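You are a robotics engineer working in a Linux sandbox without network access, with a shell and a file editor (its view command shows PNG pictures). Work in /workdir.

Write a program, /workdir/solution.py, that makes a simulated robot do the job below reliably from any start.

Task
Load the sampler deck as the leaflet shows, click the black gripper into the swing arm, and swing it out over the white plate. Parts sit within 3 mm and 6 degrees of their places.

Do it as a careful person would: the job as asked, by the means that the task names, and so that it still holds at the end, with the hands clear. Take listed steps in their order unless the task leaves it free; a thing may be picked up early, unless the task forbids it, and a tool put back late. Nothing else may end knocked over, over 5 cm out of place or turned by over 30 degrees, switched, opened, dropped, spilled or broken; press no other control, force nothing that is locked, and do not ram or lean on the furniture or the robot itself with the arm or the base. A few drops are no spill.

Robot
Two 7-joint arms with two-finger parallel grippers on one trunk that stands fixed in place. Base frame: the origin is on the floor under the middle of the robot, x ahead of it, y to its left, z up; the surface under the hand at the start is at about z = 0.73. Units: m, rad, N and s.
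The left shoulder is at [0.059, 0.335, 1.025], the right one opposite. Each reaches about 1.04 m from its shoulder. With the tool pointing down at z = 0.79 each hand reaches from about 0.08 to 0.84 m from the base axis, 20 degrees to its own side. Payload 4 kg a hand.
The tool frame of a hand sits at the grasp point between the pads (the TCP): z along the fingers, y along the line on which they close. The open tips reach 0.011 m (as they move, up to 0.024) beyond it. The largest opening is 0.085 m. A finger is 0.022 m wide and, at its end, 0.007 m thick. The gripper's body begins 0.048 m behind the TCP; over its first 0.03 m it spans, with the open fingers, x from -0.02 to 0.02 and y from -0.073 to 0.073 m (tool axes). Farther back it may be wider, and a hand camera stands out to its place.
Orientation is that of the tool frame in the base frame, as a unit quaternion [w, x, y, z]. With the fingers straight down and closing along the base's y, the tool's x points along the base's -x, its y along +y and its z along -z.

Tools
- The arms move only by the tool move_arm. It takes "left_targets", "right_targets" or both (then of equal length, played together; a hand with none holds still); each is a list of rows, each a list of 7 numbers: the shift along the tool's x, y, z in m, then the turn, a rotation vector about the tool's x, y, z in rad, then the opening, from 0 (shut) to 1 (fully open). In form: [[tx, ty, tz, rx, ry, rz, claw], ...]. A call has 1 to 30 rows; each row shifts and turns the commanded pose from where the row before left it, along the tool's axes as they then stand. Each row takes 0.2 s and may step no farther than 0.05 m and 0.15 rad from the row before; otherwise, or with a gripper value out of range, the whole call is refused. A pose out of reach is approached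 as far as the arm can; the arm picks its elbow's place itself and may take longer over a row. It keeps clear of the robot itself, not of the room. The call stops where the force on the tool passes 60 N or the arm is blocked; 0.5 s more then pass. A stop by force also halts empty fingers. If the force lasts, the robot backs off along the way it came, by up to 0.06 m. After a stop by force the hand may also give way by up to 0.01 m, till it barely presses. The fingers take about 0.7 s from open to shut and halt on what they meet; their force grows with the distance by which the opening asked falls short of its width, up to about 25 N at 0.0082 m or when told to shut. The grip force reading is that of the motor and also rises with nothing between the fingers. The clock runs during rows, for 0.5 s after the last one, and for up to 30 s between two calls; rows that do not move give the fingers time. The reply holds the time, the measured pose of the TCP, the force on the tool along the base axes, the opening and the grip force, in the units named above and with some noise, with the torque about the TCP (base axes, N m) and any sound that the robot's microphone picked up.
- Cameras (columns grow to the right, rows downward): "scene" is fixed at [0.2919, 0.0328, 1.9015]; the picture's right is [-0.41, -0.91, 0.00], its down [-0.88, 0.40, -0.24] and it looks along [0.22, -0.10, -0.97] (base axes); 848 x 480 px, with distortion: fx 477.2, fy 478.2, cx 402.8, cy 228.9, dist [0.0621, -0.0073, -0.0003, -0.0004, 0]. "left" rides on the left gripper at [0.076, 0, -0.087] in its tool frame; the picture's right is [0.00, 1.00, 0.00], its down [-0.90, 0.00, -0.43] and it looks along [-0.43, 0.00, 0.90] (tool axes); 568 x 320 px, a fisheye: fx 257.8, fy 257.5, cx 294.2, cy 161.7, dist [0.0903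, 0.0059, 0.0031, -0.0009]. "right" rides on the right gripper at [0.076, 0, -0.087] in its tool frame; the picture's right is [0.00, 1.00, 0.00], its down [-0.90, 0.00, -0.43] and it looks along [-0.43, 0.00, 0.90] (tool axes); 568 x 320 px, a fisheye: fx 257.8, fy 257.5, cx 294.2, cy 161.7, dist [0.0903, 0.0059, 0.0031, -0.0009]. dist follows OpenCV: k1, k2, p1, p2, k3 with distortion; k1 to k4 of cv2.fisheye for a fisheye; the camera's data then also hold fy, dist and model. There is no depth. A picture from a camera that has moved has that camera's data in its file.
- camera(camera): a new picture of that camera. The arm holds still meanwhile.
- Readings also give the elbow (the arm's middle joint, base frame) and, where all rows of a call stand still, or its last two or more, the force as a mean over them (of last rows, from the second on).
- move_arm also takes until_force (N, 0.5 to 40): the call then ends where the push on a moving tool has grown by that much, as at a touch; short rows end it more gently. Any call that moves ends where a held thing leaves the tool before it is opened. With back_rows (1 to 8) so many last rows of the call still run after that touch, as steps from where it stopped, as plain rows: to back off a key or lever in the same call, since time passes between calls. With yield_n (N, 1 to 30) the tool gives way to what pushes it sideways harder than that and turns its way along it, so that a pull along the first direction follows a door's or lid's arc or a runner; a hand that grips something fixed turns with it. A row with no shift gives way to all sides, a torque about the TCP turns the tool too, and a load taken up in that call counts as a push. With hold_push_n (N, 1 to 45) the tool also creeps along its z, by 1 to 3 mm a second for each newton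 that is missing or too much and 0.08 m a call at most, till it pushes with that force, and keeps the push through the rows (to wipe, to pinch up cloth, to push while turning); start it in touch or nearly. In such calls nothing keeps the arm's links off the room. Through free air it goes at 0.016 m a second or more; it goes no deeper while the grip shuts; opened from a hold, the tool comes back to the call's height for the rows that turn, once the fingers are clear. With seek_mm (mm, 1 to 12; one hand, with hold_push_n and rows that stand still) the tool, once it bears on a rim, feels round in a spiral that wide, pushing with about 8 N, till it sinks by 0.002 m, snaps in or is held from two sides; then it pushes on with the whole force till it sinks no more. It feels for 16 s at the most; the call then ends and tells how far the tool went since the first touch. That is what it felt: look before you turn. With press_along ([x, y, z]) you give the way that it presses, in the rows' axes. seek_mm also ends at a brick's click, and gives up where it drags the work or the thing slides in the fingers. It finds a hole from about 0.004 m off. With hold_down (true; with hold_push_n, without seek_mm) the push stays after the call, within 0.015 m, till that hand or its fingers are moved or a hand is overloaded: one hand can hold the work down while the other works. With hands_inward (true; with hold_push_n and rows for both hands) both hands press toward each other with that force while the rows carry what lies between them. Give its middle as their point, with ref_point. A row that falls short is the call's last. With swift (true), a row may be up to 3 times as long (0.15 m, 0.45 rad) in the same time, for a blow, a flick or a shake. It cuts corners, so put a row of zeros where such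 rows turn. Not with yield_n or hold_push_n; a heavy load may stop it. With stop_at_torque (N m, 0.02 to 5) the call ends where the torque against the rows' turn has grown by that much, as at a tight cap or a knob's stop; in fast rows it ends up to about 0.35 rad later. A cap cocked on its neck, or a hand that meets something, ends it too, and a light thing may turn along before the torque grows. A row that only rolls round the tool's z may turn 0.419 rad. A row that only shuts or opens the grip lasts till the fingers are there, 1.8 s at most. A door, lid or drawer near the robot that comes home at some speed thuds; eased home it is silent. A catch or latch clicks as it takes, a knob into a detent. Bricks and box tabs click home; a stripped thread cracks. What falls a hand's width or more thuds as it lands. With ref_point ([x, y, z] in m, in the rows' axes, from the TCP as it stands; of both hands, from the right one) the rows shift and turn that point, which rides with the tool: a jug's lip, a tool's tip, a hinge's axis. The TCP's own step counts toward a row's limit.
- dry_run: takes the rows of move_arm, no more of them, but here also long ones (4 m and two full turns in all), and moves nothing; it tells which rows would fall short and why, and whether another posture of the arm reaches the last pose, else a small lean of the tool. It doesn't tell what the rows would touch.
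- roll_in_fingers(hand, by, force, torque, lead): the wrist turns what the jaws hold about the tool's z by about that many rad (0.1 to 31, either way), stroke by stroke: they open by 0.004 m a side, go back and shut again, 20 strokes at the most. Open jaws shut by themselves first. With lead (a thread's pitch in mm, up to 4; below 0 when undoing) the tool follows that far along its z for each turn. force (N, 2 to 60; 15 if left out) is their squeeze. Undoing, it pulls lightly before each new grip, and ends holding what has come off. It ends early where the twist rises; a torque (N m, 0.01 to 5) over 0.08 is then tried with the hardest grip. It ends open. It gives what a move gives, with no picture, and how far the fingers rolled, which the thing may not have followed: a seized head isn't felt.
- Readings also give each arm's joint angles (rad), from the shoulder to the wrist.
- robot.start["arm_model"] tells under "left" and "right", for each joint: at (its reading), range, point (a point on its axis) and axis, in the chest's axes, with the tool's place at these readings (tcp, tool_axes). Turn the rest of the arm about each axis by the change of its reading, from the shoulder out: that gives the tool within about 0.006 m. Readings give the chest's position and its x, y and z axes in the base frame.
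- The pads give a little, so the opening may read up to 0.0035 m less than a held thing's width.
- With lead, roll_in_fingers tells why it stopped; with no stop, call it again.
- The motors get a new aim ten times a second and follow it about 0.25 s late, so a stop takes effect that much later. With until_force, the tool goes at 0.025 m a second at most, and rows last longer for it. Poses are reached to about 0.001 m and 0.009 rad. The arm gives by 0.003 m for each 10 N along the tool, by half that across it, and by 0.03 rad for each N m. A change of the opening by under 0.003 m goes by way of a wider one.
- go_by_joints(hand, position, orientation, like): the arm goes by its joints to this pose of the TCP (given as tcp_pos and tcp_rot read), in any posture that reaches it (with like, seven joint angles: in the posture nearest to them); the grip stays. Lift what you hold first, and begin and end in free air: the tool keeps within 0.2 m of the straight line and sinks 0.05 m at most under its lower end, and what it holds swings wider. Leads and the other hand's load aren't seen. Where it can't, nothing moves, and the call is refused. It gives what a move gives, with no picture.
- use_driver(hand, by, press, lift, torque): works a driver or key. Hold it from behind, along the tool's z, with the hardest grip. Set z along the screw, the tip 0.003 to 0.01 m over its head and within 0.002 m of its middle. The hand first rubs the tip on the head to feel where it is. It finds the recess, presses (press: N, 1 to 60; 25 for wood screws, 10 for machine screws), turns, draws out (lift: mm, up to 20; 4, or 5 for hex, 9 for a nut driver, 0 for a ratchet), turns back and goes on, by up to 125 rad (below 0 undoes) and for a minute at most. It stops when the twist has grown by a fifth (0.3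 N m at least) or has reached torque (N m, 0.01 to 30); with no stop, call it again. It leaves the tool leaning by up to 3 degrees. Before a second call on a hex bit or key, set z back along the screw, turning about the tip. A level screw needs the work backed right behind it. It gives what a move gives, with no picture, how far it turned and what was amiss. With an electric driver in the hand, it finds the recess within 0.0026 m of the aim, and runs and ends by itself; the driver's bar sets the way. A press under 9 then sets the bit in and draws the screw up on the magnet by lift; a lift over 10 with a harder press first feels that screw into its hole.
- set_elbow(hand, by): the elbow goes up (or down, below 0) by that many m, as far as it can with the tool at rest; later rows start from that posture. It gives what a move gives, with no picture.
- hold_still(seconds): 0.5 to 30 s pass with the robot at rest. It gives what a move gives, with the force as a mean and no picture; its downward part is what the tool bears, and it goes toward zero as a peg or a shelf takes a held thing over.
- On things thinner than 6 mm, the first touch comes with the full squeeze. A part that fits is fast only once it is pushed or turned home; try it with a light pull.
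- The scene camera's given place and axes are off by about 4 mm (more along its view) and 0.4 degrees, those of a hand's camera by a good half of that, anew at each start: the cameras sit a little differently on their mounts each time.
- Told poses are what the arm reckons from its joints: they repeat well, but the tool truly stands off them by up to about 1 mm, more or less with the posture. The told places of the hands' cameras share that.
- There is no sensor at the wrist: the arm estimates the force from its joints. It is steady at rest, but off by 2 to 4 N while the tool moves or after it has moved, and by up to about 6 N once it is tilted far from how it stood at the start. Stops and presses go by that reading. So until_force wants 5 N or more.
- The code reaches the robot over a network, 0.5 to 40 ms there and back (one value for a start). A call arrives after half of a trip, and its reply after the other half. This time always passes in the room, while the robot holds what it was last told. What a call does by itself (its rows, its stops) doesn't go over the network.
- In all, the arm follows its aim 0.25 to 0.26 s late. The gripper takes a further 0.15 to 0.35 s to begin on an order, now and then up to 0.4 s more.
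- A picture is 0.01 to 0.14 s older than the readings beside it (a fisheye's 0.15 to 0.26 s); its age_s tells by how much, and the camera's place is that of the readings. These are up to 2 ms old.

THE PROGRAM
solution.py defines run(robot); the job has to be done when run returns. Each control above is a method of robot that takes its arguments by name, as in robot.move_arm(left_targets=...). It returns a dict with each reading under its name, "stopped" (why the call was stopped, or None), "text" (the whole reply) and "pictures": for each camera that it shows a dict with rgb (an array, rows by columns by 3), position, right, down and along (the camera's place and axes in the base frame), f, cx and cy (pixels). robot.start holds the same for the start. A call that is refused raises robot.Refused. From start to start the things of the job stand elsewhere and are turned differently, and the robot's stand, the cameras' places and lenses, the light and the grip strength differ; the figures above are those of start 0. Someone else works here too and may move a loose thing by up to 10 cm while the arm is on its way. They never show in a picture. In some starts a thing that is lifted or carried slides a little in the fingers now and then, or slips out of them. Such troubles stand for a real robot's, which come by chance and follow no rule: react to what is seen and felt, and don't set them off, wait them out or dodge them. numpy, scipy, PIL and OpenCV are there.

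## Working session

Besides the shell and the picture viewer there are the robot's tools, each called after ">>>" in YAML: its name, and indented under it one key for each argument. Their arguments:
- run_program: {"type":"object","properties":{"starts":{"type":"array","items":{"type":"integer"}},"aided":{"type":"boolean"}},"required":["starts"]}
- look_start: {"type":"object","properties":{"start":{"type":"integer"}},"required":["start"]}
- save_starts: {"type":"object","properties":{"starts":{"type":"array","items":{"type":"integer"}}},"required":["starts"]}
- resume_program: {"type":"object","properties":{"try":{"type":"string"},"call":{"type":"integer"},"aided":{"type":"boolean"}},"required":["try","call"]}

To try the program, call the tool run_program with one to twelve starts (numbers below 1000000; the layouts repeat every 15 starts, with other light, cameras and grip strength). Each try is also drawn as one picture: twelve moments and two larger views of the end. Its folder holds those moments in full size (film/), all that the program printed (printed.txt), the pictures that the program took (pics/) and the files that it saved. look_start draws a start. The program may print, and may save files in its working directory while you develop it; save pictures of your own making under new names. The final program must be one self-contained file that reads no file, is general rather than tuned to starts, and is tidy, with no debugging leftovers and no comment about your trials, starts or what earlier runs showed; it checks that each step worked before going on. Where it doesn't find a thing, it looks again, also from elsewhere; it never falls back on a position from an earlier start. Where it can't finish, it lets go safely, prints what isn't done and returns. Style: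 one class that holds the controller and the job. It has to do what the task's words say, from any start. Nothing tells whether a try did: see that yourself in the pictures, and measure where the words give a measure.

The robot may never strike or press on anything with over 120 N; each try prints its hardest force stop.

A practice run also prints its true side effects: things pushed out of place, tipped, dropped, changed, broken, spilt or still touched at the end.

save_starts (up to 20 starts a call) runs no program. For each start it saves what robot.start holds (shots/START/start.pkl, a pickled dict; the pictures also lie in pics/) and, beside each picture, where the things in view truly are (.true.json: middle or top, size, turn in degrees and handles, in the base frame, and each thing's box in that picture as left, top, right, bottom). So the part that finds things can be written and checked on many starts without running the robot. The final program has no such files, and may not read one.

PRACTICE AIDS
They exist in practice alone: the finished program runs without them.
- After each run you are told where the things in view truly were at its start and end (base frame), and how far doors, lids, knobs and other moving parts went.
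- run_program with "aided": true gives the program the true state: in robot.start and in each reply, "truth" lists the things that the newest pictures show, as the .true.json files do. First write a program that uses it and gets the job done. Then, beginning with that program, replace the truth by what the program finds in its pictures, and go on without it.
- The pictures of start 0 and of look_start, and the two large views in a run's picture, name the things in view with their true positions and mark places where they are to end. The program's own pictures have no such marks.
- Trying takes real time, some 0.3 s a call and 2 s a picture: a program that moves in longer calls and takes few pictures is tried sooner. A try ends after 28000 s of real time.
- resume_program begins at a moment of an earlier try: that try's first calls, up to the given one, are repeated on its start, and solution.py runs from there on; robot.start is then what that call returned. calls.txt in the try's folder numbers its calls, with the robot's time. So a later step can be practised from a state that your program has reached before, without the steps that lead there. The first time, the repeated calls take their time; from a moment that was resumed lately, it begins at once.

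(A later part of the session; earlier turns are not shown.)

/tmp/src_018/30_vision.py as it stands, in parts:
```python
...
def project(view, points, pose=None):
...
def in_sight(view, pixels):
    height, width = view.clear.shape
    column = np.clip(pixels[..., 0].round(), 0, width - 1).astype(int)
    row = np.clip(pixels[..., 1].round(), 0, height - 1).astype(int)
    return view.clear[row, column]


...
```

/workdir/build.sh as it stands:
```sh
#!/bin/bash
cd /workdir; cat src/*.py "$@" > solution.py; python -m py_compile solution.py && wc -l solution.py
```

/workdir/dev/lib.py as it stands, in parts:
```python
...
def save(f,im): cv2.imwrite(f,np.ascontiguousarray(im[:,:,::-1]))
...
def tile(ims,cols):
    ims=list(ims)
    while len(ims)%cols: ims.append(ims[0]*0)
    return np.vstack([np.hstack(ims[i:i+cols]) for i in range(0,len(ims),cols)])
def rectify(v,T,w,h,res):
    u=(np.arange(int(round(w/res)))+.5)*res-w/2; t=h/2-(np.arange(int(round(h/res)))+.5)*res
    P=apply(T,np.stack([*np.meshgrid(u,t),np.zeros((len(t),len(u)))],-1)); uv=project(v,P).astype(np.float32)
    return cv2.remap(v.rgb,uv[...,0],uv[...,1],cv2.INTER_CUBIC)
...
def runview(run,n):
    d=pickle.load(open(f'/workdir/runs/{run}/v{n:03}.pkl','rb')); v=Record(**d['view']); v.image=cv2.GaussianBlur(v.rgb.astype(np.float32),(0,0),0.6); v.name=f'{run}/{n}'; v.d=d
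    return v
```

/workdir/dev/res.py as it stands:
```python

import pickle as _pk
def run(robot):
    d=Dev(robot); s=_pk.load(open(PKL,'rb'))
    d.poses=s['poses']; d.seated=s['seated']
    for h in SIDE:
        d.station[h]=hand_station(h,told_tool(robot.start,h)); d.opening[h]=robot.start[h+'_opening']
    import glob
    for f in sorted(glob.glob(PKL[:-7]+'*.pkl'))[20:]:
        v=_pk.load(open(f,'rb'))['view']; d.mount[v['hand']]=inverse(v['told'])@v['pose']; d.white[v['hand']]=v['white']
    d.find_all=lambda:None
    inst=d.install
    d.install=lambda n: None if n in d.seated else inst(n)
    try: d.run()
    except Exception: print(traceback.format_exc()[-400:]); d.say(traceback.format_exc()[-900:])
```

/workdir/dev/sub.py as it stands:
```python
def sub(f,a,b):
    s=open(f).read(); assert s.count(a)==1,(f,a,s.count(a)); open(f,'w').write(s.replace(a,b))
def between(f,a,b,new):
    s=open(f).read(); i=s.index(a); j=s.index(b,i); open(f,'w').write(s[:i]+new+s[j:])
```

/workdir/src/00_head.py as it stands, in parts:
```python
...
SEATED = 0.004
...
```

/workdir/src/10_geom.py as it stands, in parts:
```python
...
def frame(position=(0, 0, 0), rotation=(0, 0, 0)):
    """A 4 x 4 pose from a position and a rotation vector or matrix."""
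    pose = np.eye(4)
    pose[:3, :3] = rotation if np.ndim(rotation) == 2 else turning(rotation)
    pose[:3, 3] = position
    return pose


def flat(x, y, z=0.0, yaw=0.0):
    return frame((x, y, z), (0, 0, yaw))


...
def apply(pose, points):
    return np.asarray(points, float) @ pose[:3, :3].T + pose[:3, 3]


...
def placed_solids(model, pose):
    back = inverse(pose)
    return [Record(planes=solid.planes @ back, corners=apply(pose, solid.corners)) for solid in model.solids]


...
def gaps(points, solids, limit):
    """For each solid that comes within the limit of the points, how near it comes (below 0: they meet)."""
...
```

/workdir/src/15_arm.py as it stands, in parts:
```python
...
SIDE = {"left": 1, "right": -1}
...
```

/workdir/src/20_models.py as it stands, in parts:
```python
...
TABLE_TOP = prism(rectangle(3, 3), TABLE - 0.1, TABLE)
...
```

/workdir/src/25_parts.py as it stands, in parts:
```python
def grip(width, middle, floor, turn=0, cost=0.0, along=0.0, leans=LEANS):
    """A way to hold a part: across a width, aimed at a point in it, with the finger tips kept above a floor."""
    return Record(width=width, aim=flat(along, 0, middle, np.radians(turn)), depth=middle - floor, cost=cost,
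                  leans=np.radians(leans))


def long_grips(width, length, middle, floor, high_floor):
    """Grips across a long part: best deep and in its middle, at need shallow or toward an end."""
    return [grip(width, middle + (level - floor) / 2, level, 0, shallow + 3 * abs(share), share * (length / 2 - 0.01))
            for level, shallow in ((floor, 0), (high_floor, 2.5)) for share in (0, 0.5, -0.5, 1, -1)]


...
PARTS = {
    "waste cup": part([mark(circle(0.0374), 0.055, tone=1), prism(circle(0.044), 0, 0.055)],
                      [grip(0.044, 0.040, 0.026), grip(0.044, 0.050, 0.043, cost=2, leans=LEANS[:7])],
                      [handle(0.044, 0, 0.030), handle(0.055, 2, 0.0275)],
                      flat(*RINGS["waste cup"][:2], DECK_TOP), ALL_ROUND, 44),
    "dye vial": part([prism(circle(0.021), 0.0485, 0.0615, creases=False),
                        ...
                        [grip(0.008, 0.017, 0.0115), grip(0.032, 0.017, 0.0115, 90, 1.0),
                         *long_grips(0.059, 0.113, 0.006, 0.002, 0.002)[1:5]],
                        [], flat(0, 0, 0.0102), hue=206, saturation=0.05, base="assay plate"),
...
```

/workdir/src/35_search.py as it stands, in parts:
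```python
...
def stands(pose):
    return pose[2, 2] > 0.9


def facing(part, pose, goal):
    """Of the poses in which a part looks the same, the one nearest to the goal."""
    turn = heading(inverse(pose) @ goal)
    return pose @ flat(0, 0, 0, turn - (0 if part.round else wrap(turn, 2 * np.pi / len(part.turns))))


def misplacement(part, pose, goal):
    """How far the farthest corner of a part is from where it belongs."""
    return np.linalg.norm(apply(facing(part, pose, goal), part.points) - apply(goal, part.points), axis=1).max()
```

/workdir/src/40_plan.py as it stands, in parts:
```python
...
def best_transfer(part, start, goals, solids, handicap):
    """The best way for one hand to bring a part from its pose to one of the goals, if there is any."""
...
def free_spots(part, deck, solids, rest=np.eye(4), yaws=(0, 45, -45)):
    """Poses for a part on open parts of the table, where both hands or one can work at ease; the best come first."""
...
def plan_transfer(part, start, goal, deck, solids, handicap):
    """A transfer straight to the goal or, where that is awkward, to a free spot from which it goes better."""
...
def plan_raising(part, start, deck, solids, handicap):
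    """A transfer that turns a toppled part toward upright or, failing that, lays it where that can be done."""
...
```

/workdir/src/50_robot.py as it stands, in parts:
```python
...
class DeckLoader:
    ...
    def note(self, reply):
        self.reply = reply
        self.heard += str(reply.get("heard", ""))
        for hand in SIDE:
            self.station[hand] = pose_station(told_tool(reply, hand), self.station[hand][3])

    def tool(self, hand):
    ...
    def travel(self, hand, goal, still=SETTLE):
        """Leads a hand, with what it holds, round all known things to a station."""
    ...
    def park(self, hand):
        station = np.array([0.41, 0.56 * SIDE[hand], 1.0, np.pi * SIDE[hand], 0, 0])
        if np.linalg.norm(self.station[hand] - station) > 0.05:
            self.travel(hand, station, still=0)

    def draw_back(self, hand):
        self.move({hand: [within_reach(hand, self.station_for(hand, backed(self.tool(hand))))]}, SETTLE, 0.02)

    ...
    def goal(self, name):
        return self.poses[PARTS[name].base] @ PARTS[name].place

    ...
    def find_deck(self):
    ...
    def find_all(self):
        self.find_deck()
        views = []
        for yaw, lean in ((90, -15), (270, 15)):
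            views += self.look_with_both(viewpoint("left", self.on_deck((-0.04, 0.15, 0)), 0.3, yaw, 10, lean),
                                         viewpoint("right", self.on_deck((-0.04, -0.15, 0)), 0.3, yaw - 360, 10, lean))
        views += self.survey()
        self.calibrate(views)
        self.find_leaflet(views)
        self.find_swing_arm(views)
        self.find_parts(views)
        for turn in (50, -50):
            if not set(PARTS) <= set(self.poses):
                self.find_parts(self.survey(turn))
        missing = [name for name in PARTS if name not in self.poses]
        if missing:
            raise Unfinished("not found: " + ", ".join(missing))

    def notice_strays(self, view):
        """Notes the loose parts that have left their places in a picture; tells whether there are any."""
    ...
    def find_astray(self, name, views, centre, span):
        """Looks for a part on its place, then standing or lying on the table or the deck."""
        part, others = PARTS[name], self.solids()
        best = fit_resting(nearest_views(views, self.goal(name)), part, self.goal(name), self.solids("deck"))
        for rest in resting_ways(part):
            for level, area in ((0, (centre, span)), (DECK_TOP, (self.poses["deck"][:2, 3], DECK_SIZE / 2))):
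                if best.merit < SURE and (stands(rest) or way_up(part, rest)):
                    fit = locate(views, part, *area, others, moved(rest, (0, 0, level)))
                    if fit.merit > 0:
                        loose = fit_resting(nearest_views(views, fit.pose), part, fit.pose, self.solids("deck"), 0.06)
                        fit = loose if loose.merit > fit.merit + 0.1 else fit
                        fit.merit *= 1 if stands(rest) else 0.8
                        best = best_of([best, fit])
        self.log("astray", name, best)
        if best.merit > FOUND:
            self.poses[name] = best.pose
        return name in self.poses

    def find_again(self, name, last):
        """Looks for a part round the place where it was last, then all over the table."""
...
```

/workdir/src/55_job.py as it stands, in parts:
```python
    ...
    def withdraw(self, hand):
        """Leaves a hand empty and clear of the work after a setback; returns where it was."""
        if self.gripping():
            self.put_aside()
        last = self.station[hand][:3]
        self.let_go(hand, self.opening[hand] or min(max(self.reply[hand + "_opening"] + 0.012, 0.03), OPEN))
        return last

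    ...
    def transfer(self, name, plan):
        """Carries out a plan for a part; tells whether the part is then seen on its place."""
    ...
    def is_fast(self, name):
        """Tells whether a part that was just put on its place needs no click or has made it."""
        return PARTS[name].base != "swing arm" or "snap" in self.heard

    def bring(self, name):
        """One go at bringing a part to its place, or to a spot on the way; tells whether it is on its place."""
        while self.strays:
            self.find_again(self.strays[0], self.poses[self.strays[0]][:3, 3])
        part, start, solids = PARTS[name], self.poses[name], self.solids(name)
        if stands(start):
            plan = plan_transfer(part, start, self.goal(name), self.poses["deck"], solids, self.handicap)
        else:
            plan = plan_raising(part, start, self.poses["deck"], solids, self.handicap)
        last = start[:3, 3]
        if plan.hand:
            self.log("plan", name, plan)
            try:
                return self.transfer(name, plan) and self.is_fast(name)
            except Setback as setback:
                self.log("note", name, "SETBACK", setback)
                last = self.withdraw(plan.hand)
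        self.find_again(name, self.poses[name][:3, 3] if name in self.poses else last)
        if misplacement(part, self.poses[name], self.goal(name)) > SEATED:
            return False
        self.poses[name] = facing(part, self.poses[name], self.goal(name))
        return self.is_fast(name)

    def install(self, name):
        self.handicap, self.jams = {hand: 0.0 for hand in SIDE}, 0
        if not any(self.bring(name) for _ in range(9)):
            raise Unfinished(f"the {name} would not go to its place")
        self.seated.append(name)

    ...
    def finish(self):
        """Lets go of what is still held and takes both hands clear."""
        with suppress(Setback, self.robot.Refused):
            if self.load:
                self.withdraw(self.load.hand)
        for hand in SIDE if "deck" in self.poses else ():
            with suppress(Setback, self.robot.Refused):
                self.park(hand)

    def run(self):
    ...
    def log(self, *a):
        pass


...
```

```bash
cd /workdir && python - <<'E'
exec(open('/workdir/dev/sub.py').read())
sub('src/50_robot.py','''        part, others = PARTS[name], self.solids()
        best = fit_resting''','''        for view in views[:3]:
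            self.notice_strays(view)
        part, others = PARTS[name], self.solids(*self.strays)
        best = fit_resting''')
sub('src/50_robot.py','''            for hand in SIDE:
                self.park(hand)
            if self.find_astray''','''            self.park_both()
            if self.find_astray''')
sub('src/50_robot.py','''    def draw_back(self, hand):''','''    def park_both(self):
        for hand in SIDE:
            with suppress(Setback):
                self.park(hand)

    def turn_shoulder_forward(self, hand):
        """Brings an arm whose shoulder is turned backward into the posture in which it reaches across the table."""
        joints, position, orientation = (self.reply[hand + key] for key in ("_joint angles", "_tcp_pos", "_tcp_rot"))
        if abs(joints[0]) > np.pi / 2 and joints[1] < 0:
            with suppress(self.robot.Refused):
                self.note(self.robot.go_by_joints(hand=hand, position=position, orientation=orientation,
                                                  like=[0, 0.5, 0, joints[3], 0, *joints[5:]]))

    def draw_back(self, hand):''')
sub('src/50_robot.py','''            self.travel(hand, station, still=0)
''','''            self.travel(hand, station, still=0)
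        self.turn_shoulder_forward(hand)
''')
sub('src/50_robot.py','''        self.find_deck()
        views = []''','''        self.find_deck()
        for hand in SIDE:
            self.turn_shoulder_forward(hand)
        views = []''')
between('src/55_job.py','    def bring(self, name):','    def install(','''    def plan_for(self, name, aside=False):
        """The next transfer of a part on its way to its place or, if it is to go aside, to a free spot."""
        part, start, deck, solids = PARTS[name], self.poses[name], self.poses["deck"], self.solids(name)
        if not stands(start):
            return plan_raising(part, start, deck, solids, self.handicap)
        if aside:
            spots = free_spots(part, deck, self.solids())
            return best_transfer(part, start, spots, solids + [TABLE_TOP], self.handicap)
        return plan_transfer(part, start, self.goal(name), deck, solids, self.handicap)

    def carry_out(self, name, plan):
        """Tries a transfer and, if that goes wrong, finds the part again; tells whether it is on its place."""
        last = self.poses[name][:3, 3]
        if plan.hand:
            self.log("plan", name, plan)
            try:
                return self.transfer(name, plan)
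            except Setback as setback:
                self.log("note", name, "SETBACK", setback)
                last = self.withdraw(plan.hand)
        self.find_again(name, self.poses[name][:3, 3] if name in self.poses else last)
        if misplacement(PARTS[name], self.poses[name], self.goal(name)) > SEATED:
            return False
        self.poses[name] = facing(PARTS[name], self.poses[name], self.goal(name))
        return True

    def make_room(self, name):
        """Moves a loose part that is close to another one out of the way; tells whether there was such a part."""
        outline = apply(self.poses[name], PARTS[name].points)
        near = {other: gaps(outline, placed_solids(PARTS[other].model, self.poses[other]), 0.07).min()
                for other in PARTS if other != name and other not in self.seated}
        for other in sorted(near, key=near.get):
            plan = near[other] < 0.07 and self.plan_for(other, aside=True)
            if plan and plan.hand:
                self.carry_out(other, plan)
                return True
        return False

    def bring(self, name):
        """One go at bringing a part to its place, or to a spot on the way; tells whether it is fast on its place."""
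        while self.strays:
            self.find_again(self.strays[0], self.poses[self.strays[0]][:3, 3])
        plan = self.plan_for(name)
        if not plan.hand and self.make_room(name):
            return False
        return self.carry_out(name, plan) and self.is_fast(name)

''')
sub('src/55_job.py','''        for hand in SIDE if "deck" in self.poses else ():
            with suppress(Setback, self.robot.Refused):
                self.park(hand)
''','''        with suppress(self.robot.Refused):
            if "deck" in self.poses:
                self.park_both()
''')
sub('src/25_parts.py','*long_grips(0.059, 0.113, 0.006, 0.002, 0.002)[1:5]]','*(grip(0.059, 0.006, 0.002, 0, 1.5 + 64 * abs(along), along)\n                           for along in (0.023, -0.023, 0.046, -0.046))]')
E
cat > /tmp/r.py <<'E'
E
(sed 's/^    d.find_all=lambda:None/    d.find_all=lambda:d.find_again("waste cup",np.array([.645,.171,.86]))/' dev/res.py; echo "PKL='/workdir/runs/026_start54/v023.pkl'") > /tmp/r.py && ./build.sh dev/hooks.py /tmp/r.py
```

```text
1745 solution.py
```

>>> resume_program:
  try: "026_start54"
  call: 46
  aided: true

```text
start 54: the program ran to its end; ended at 750 s after 319 calls; force stops 0; side effects: none; picture: runs/028_start54/film.png
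truly, at the start (base frame, m): tip rack middle [0.369, 0.121, 0.757], turned -71.0 degrees; tube block middle [0.616, 0.372, 0.745], turned 177.0 degrees; blue trough middle [0.448, 0.298, 0.751], turned 19.0 degrees; orange trough middle [0.786, 0.457, 0.751], turned 138.0 degrees; assay plate middle [0.583, -0.295, 0.739], turned -74.0 degrees; plate cover middle [0.647, -0.199, 0.741], turned -85.0 degrees; dye vial middle [0.366, -0.298, 0.761], turned 27.0 degrees; waste cup middle [0.824, -0.259, 0.757], turned -82.0 degrees; red cryo tube middle [0.696, 0.14, 0.762], turned 127.0 degrees; yellow cryo tube middle [0.528, 0.28, 0.762], turned 143.0 degrees; green cryo tube middle [0.859, 0.285, 0.762], turned 169.0 degrees; purple cryo tube middle [0.634, 0.233, 0.762], turned 41.0 degrees; plate gripper middle [0.38, -0.123, 0.782], turned -73.0 degrees; swing arm middle [0.655, -0.1, 0.849], turned to 0.0 degrees (shut 0.0, open 90.0); cryo tube stand middle [0.74, 0.325, 0.742], turned -90.0 degrees
truly, at the end (base frame, m): tip rack middle [0.545, 0.175, 0.769], turned 90.0 degrees; tube block middle [0.545, 0.106, 0.757], turned -90.0 degrees; blue trough middle [0.545, 0.05, 0.763], turned 90.0 degrees; orange trough middle [0.545, -0.002, 0.763], turned 90.0 degrees; assay plate middle [0.545, -0.075, 0.751], turned 90.0 degrees; plate cover middle [0.544, -0.075, 0.763], turned 90.0 degrees; dye vial middle [0.646, 0.08, 0.773], turned -48.0 degrees; waste cup middle [0.647, 0.164, 0.77], turned -60.0 degrees; red cryo tube middle [0.504, 0.107, 0.778], turned 164.0 degrees; yellow cryo tube middle [0.531, 0.106, 0.778], turned -112.0 degrees; green cryo tube middle [0.559, 0.106, 0.778], turned -177.0 degrees; purple cryo tube middle [0.585,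 0.107, 0.778], turned 41.0 degrees; plate gripper middle [0.56, -0.075, 0.832], turned 0.0 degrees; green fitting middle [0.398, 0.63, 0.736], turned 0.0 degrees; blue fitting middle [0.361, 0.618, 0.736], turned 0.0 degrees; roller middle [0.495, -0.485, 0.742], turned -90.0 degrees
truly, parts that move: swing arm turns from 0 (shut) to 90 (open) degrees: 0 at the start, 0 to 90 on the way, 90 at the end
The deck is loaded and the gripper is swung out over the plate.
```

```bash
cd /workdir && python dev/dg.py 027 | cut -c1-190
```

```text
(no output)
```

```bash
cd /workdir && grep -v inspect runs/028_start54/log.txt | awk '/===== dye/{p=1} /===== red/{p=0} /===== assay/{p=1} !p' | cut -c1-170
```

```text
[7 111s] note red tube STRAY
[7 111s] astray waste cup m 0.59 [690.1, 121.3, 752.1] up 0.00 TRUE-est [1, 0, 0] tilt 90
[13 124s] astray red tube m 0.59 [694.8, 139.8, 739.0] up 0.00 TRUE-est [1, 0, 0] tilt 89
[13 124s] ===== waste cup left w 0.044 turn 90 RELAY lean 100 cost 2.0 [60.0, 60.0]
[15 134s] take  v7 [-0.3, -0.5, 0.0] [0.0, -0.0, -0.0] agr 0.74 m 0.73 n88 TRUE-est [1, 0, 0] tilt 90
[18 140s] grip F[0.0, -1.0, 0.7] op0.0436 g31.0
[19 140s] held  v8 [-1.2, 0.6, 0.8] [-0.0, 0.0, 0.0] agr 0.58 m 0.57 n67 TRUE-est [2, -1, 0] tilt 90
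[22 145s] held  v9 [0.2, 0.3, 0.6] [0.0, 0.0, -0.1] agr 0.56 m 0.55 n66 TRUE-est [1, -1, -1] tilt 90
[22 145s] align [-0.1, 1.3, 0.2, -2.9, 1.3, -3.0] reg [0.2, -0.4, 0.2] [0.0, 0.0, 0.0]
[24 149s] seat [0.2, 0.7, -1.2, 5.7, 1.8, 0.2] F[0.9, -1.5, 0.9] op0.0432 g30.5
[26 153s] ===== waste cup right w 0.044 turn 90 RELAY lean 60 cost 4.1 [60.0, 60.0]
[29 163s] take  v10 [4.0, -0.1, 0.0] [0.0, -0.0, -0.7] agr 0.69 m 0.68 n86 TRUE-est [-1, 0, 0] tilt 90
[32 169s] grip F[0.3, -0.5, -0.7] op0.0424 g31.9
[33 169s] held  v11 [0.3, 0.5, 0.3] [-0.0, -0.4, -0.0] agr 0.65 m 0.64 n54 TRUE-est [-1, 0, 0] tilt 91
[37 178s] held  v12 [-2.5, -0.3, 1.2] [-0.0, 0.0, -0.0] agr 0.43 m 0.42 n55 TRUE-est [1, -1, -1] tilt 0
[37 178s] align [-0.3, 0.1, 2.4, -3.7, 2.3, -0.5] reg [0.0, 0.0, 0.0] [-0.0, 0.0, 0.0]
[39 182s] seat [0.2, 0.2, -2.2, -9.8, 2.2, 5.0] F[-0.1, -0.8, 4.1] op0.0424 g31.6
[41 187s] ===== waste cup left w 0.044 turn 0 final lean -10 cost 0.9 [60.0, 60.0]
[45 200s] take  v13 [-1.8, -0.1, 0.0] [0.0, 0.0, -0.0] agr 0.88 m 0.87 n86 TRUE-est [2, -1, 1] tilt 0
[48 206s] grip F[-0.3, -0.6, -0.5] op0.044 g31.3
[49 206s] held  v14 [-0.1, 0.9, 0.7] [0.1, -0.2, -0.0] agr 0.83 m 0.82 n51 TRUE-est [1, -1, 0] tilt 0
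[52 212s] held  v15 [0.2, 0.0, 0.2] [0.0, -0.0, -0.0] agr 0.82 m 0.81 n50 TRUE-est [0, -1, 0] tilt 0
[52 212s] align [-0.5, 0.0, -0.9, -2.6, -5.9, -1.8] reg [0.7, -0.6, 0.3] [0.2, 0.0, 0.1]
[54 215s] seat [0.3, -0.3, -0.0, -4.6, -1.8, 3.7] F[-0.7, -0.5, 1.2] op0.044 g31.4
[172 441s] ===== red tube left w 0.065 turn 0 RELAY lean 90 cost 5.6 [74.0, 81.0]
[174 447s] take  v49 [-2.1, -0.3, 0.0] [0.0, -0.0, 0.5] agr 0.70 m 0.69 n81 TRUE-est [1, 1, 0] tilt 89
[177 453s] grip F[0.0, -1.1, 1.7] op0.0652 g31.3
[178 453s] held  v50 [0.3, -0.6, 0.4] [0.0, 0.1, -0.1] agr 0.40 m 0.38 n56 TRUE-est [1, 1, 0] tilt 89
[181 460s] held  v51 [0.1, 0.0, 0.3] [0.0, -0.0, -0.1] agr 0.37 m 0.35 n55 TRUE-est [1, 1, 1] tilt 88
[181 460s] align [0.9, -0.6, 0.6, 2.3, -0.1, 7.9] reg [0.0, -0.5, 0.8] [-0.1, 0.2, -0.2]
[183 465s] seat [-0.1, 0.8, 0.6, -2.3, -0.0, 2.8] F[-0.9, 0.3, 2.6] op0.0652 g31.6
[185 470s] ===== red tube right w 0.016 turn 90 RELAY lean 60 cost 4.8 [32.0, 32.0]
[188 480s] take  v52 [-0.4, 1.7, 0.0] [-0.0, -0.0, 0.9] agr 0.73 m 0.72 n78 TRUE-est [-1, 0, 0] tilt 89
[191 486s] grip F[0.0, -0.2, 1.4] op0.016 g31.5
[192 486s] held  v53 [-0.4, 0.4, -0.0] [-0.0, 0.3, -0.0] agr 0.63 m 0.62 n39 TRUE-est [-1, 0, 1] tilt 89
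[194 488s]     STOP stopped in row 16 (right hand): the held thing left the tool; the commanded pose is now the measured one
[194 491s] note red tube SETBACK the way was barred
[203 511s] astray red tube m 0.58 [275.5, 252.7, 739.0] up 0.00 TRUE-est [2, 0, 0] tilt 89
[203 511s] ===== red tube left w 0.016 turn 90 RELAY lean 60 cost 4.6 [32.0, 32.0]
[205 517s] take  v57 [-0.1, -1.1, 0.0] [0.0, 0.0, -0.1] agr 0.70 m 0.69 n78 TRUE-est [2, 1, 0] tilt 89
[208 523s] grip F[-1.8, 1.1, -1.8] op0.016 g31.8
[209 523s] held  v58 [-0.4, 0.6, -0.3] [-0.0, 0.6, -0.0] agr 0.59 m 0.58 n34 TRUE-est [1, 0, 0] tilt 89
[212 530s] held  v59 [-0.2, 0.2, 0.0] [0.0, 0.0, 0.0] agr 0.37 m 0.36 n33 TRUE-est [2, -1, 0] tilt 1
[212 530s] align [-0.5, 0.7, -2.2, 2.5, -3.1, -1.8] reg [0.6, 0.2, 1.2] [0.2, -0.0, -0.1]
[214 535s] seat [0.1, -0.2, -1.2, -6.1, -12.3, 1.9] F[-5.3, 0.4, 0.5] op0.016 g32.3
[216 539s] ===== red tube left w 0.018 turn 0 final lean -0 cost 1.3 [34.0, 34.0]
[219 548s] take  v60 [-1.3, -0.9, 0.0] [0.0, 0.0, -0.0] agr 0.79 m 0.78 n73 TRUE-est [1, 0, -1] tilt 0
[222 554s] grip F[-0.5, -0.8, -1.2] op0.0176 g32.1
[223 554s] held  v61 [-0.4, 0.9, -0.7] [0.0, 0.3, 0.0] agr 0.67 m 0.66 n43 TRUE-est [0, -1, 0] tilt 1
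[226 560s] held  v62 [-0.1, -0.3, -0.4] [0.1, 0.0, 0.0] agr 0.55 m 0.54 n41 TRUE-est [1, 0, 1] tilt 0
[226 560s] align [-0.9, -1.1, -2.3, 7.2, 4.7, 5.2] reg [1.7, 0.6, 0.3] [-0.1, 0.3, 0.0]
[228 565s] seat [0.1, -0.0, 0.8, 2.8, 5.3, 2.8] F[-0.9, -1.7, 2.9] op0.0176 g32.0
```

View /workdir/runs/026_start56/film.png

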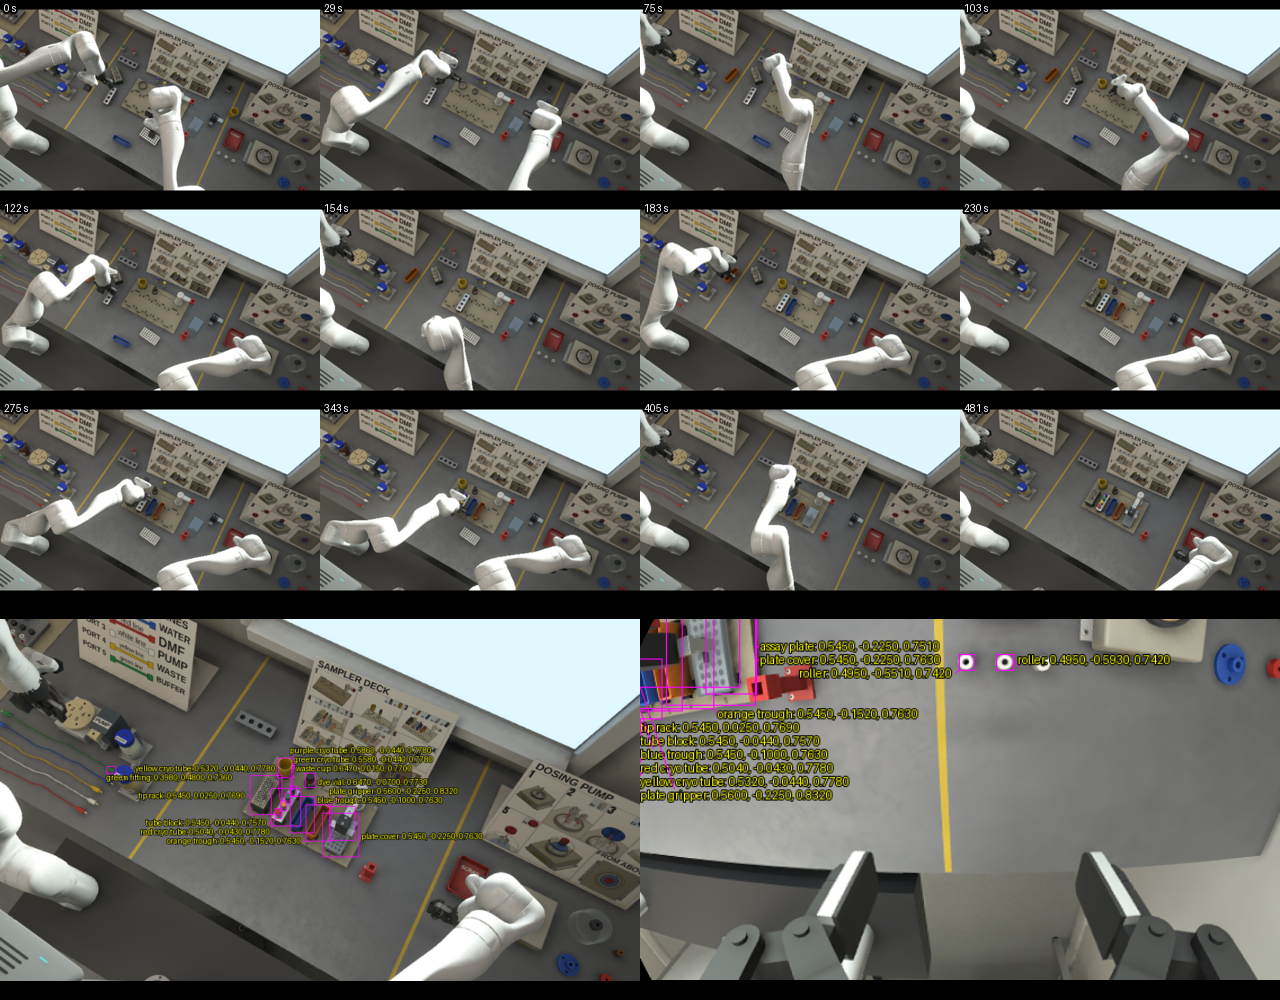

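```bash
cd /workdir
./build.sh dev/hooks.py
```

```text
1729 solution.py
```

```bash
cd /workdir && cat > dev/t26.py <<'E'
import sys; exec(open('/workdir/dev/lib.py').read())
ims=[]
for run in sys.argv[1:]:
    V=[runview(run,n) for n in range(1,17)]; last=runview(run,20); P=last.d['poses']
    M={}
    for n in range(17,60):
        try: v=runview(run,n); M[v.hand]=inverse(v.told)@v.pose
        except Exception: break
    for v in V: v.pose=v.told@M.get(v.hand,np.eye(4))
    T=P['leaflet']@frame(rotation=(0,np.radians(-58),0))@flat(0.1565,0,0,-np.pi/2)
    best=max(V,key=lambda v:in_sight(v,project(v,apply(T,[(x,y,0) for x in np.linspace(-.2,.2,9) for y in np.linspace(-.15,.0,5)]))).mean()-0.3*np.linalg.norm((v.pose-T)[:3,3]))
    ims.append(rectify(best,T@flat(0,-0.06),0.42,0.2,0.0006))
save('/workdir/v/a.png',tile(ims,2))
E
python dev/t26.py 026_start49 026_start52 026_start55 026_start56 026_start58 026_start60
```

```text
(no output)
```

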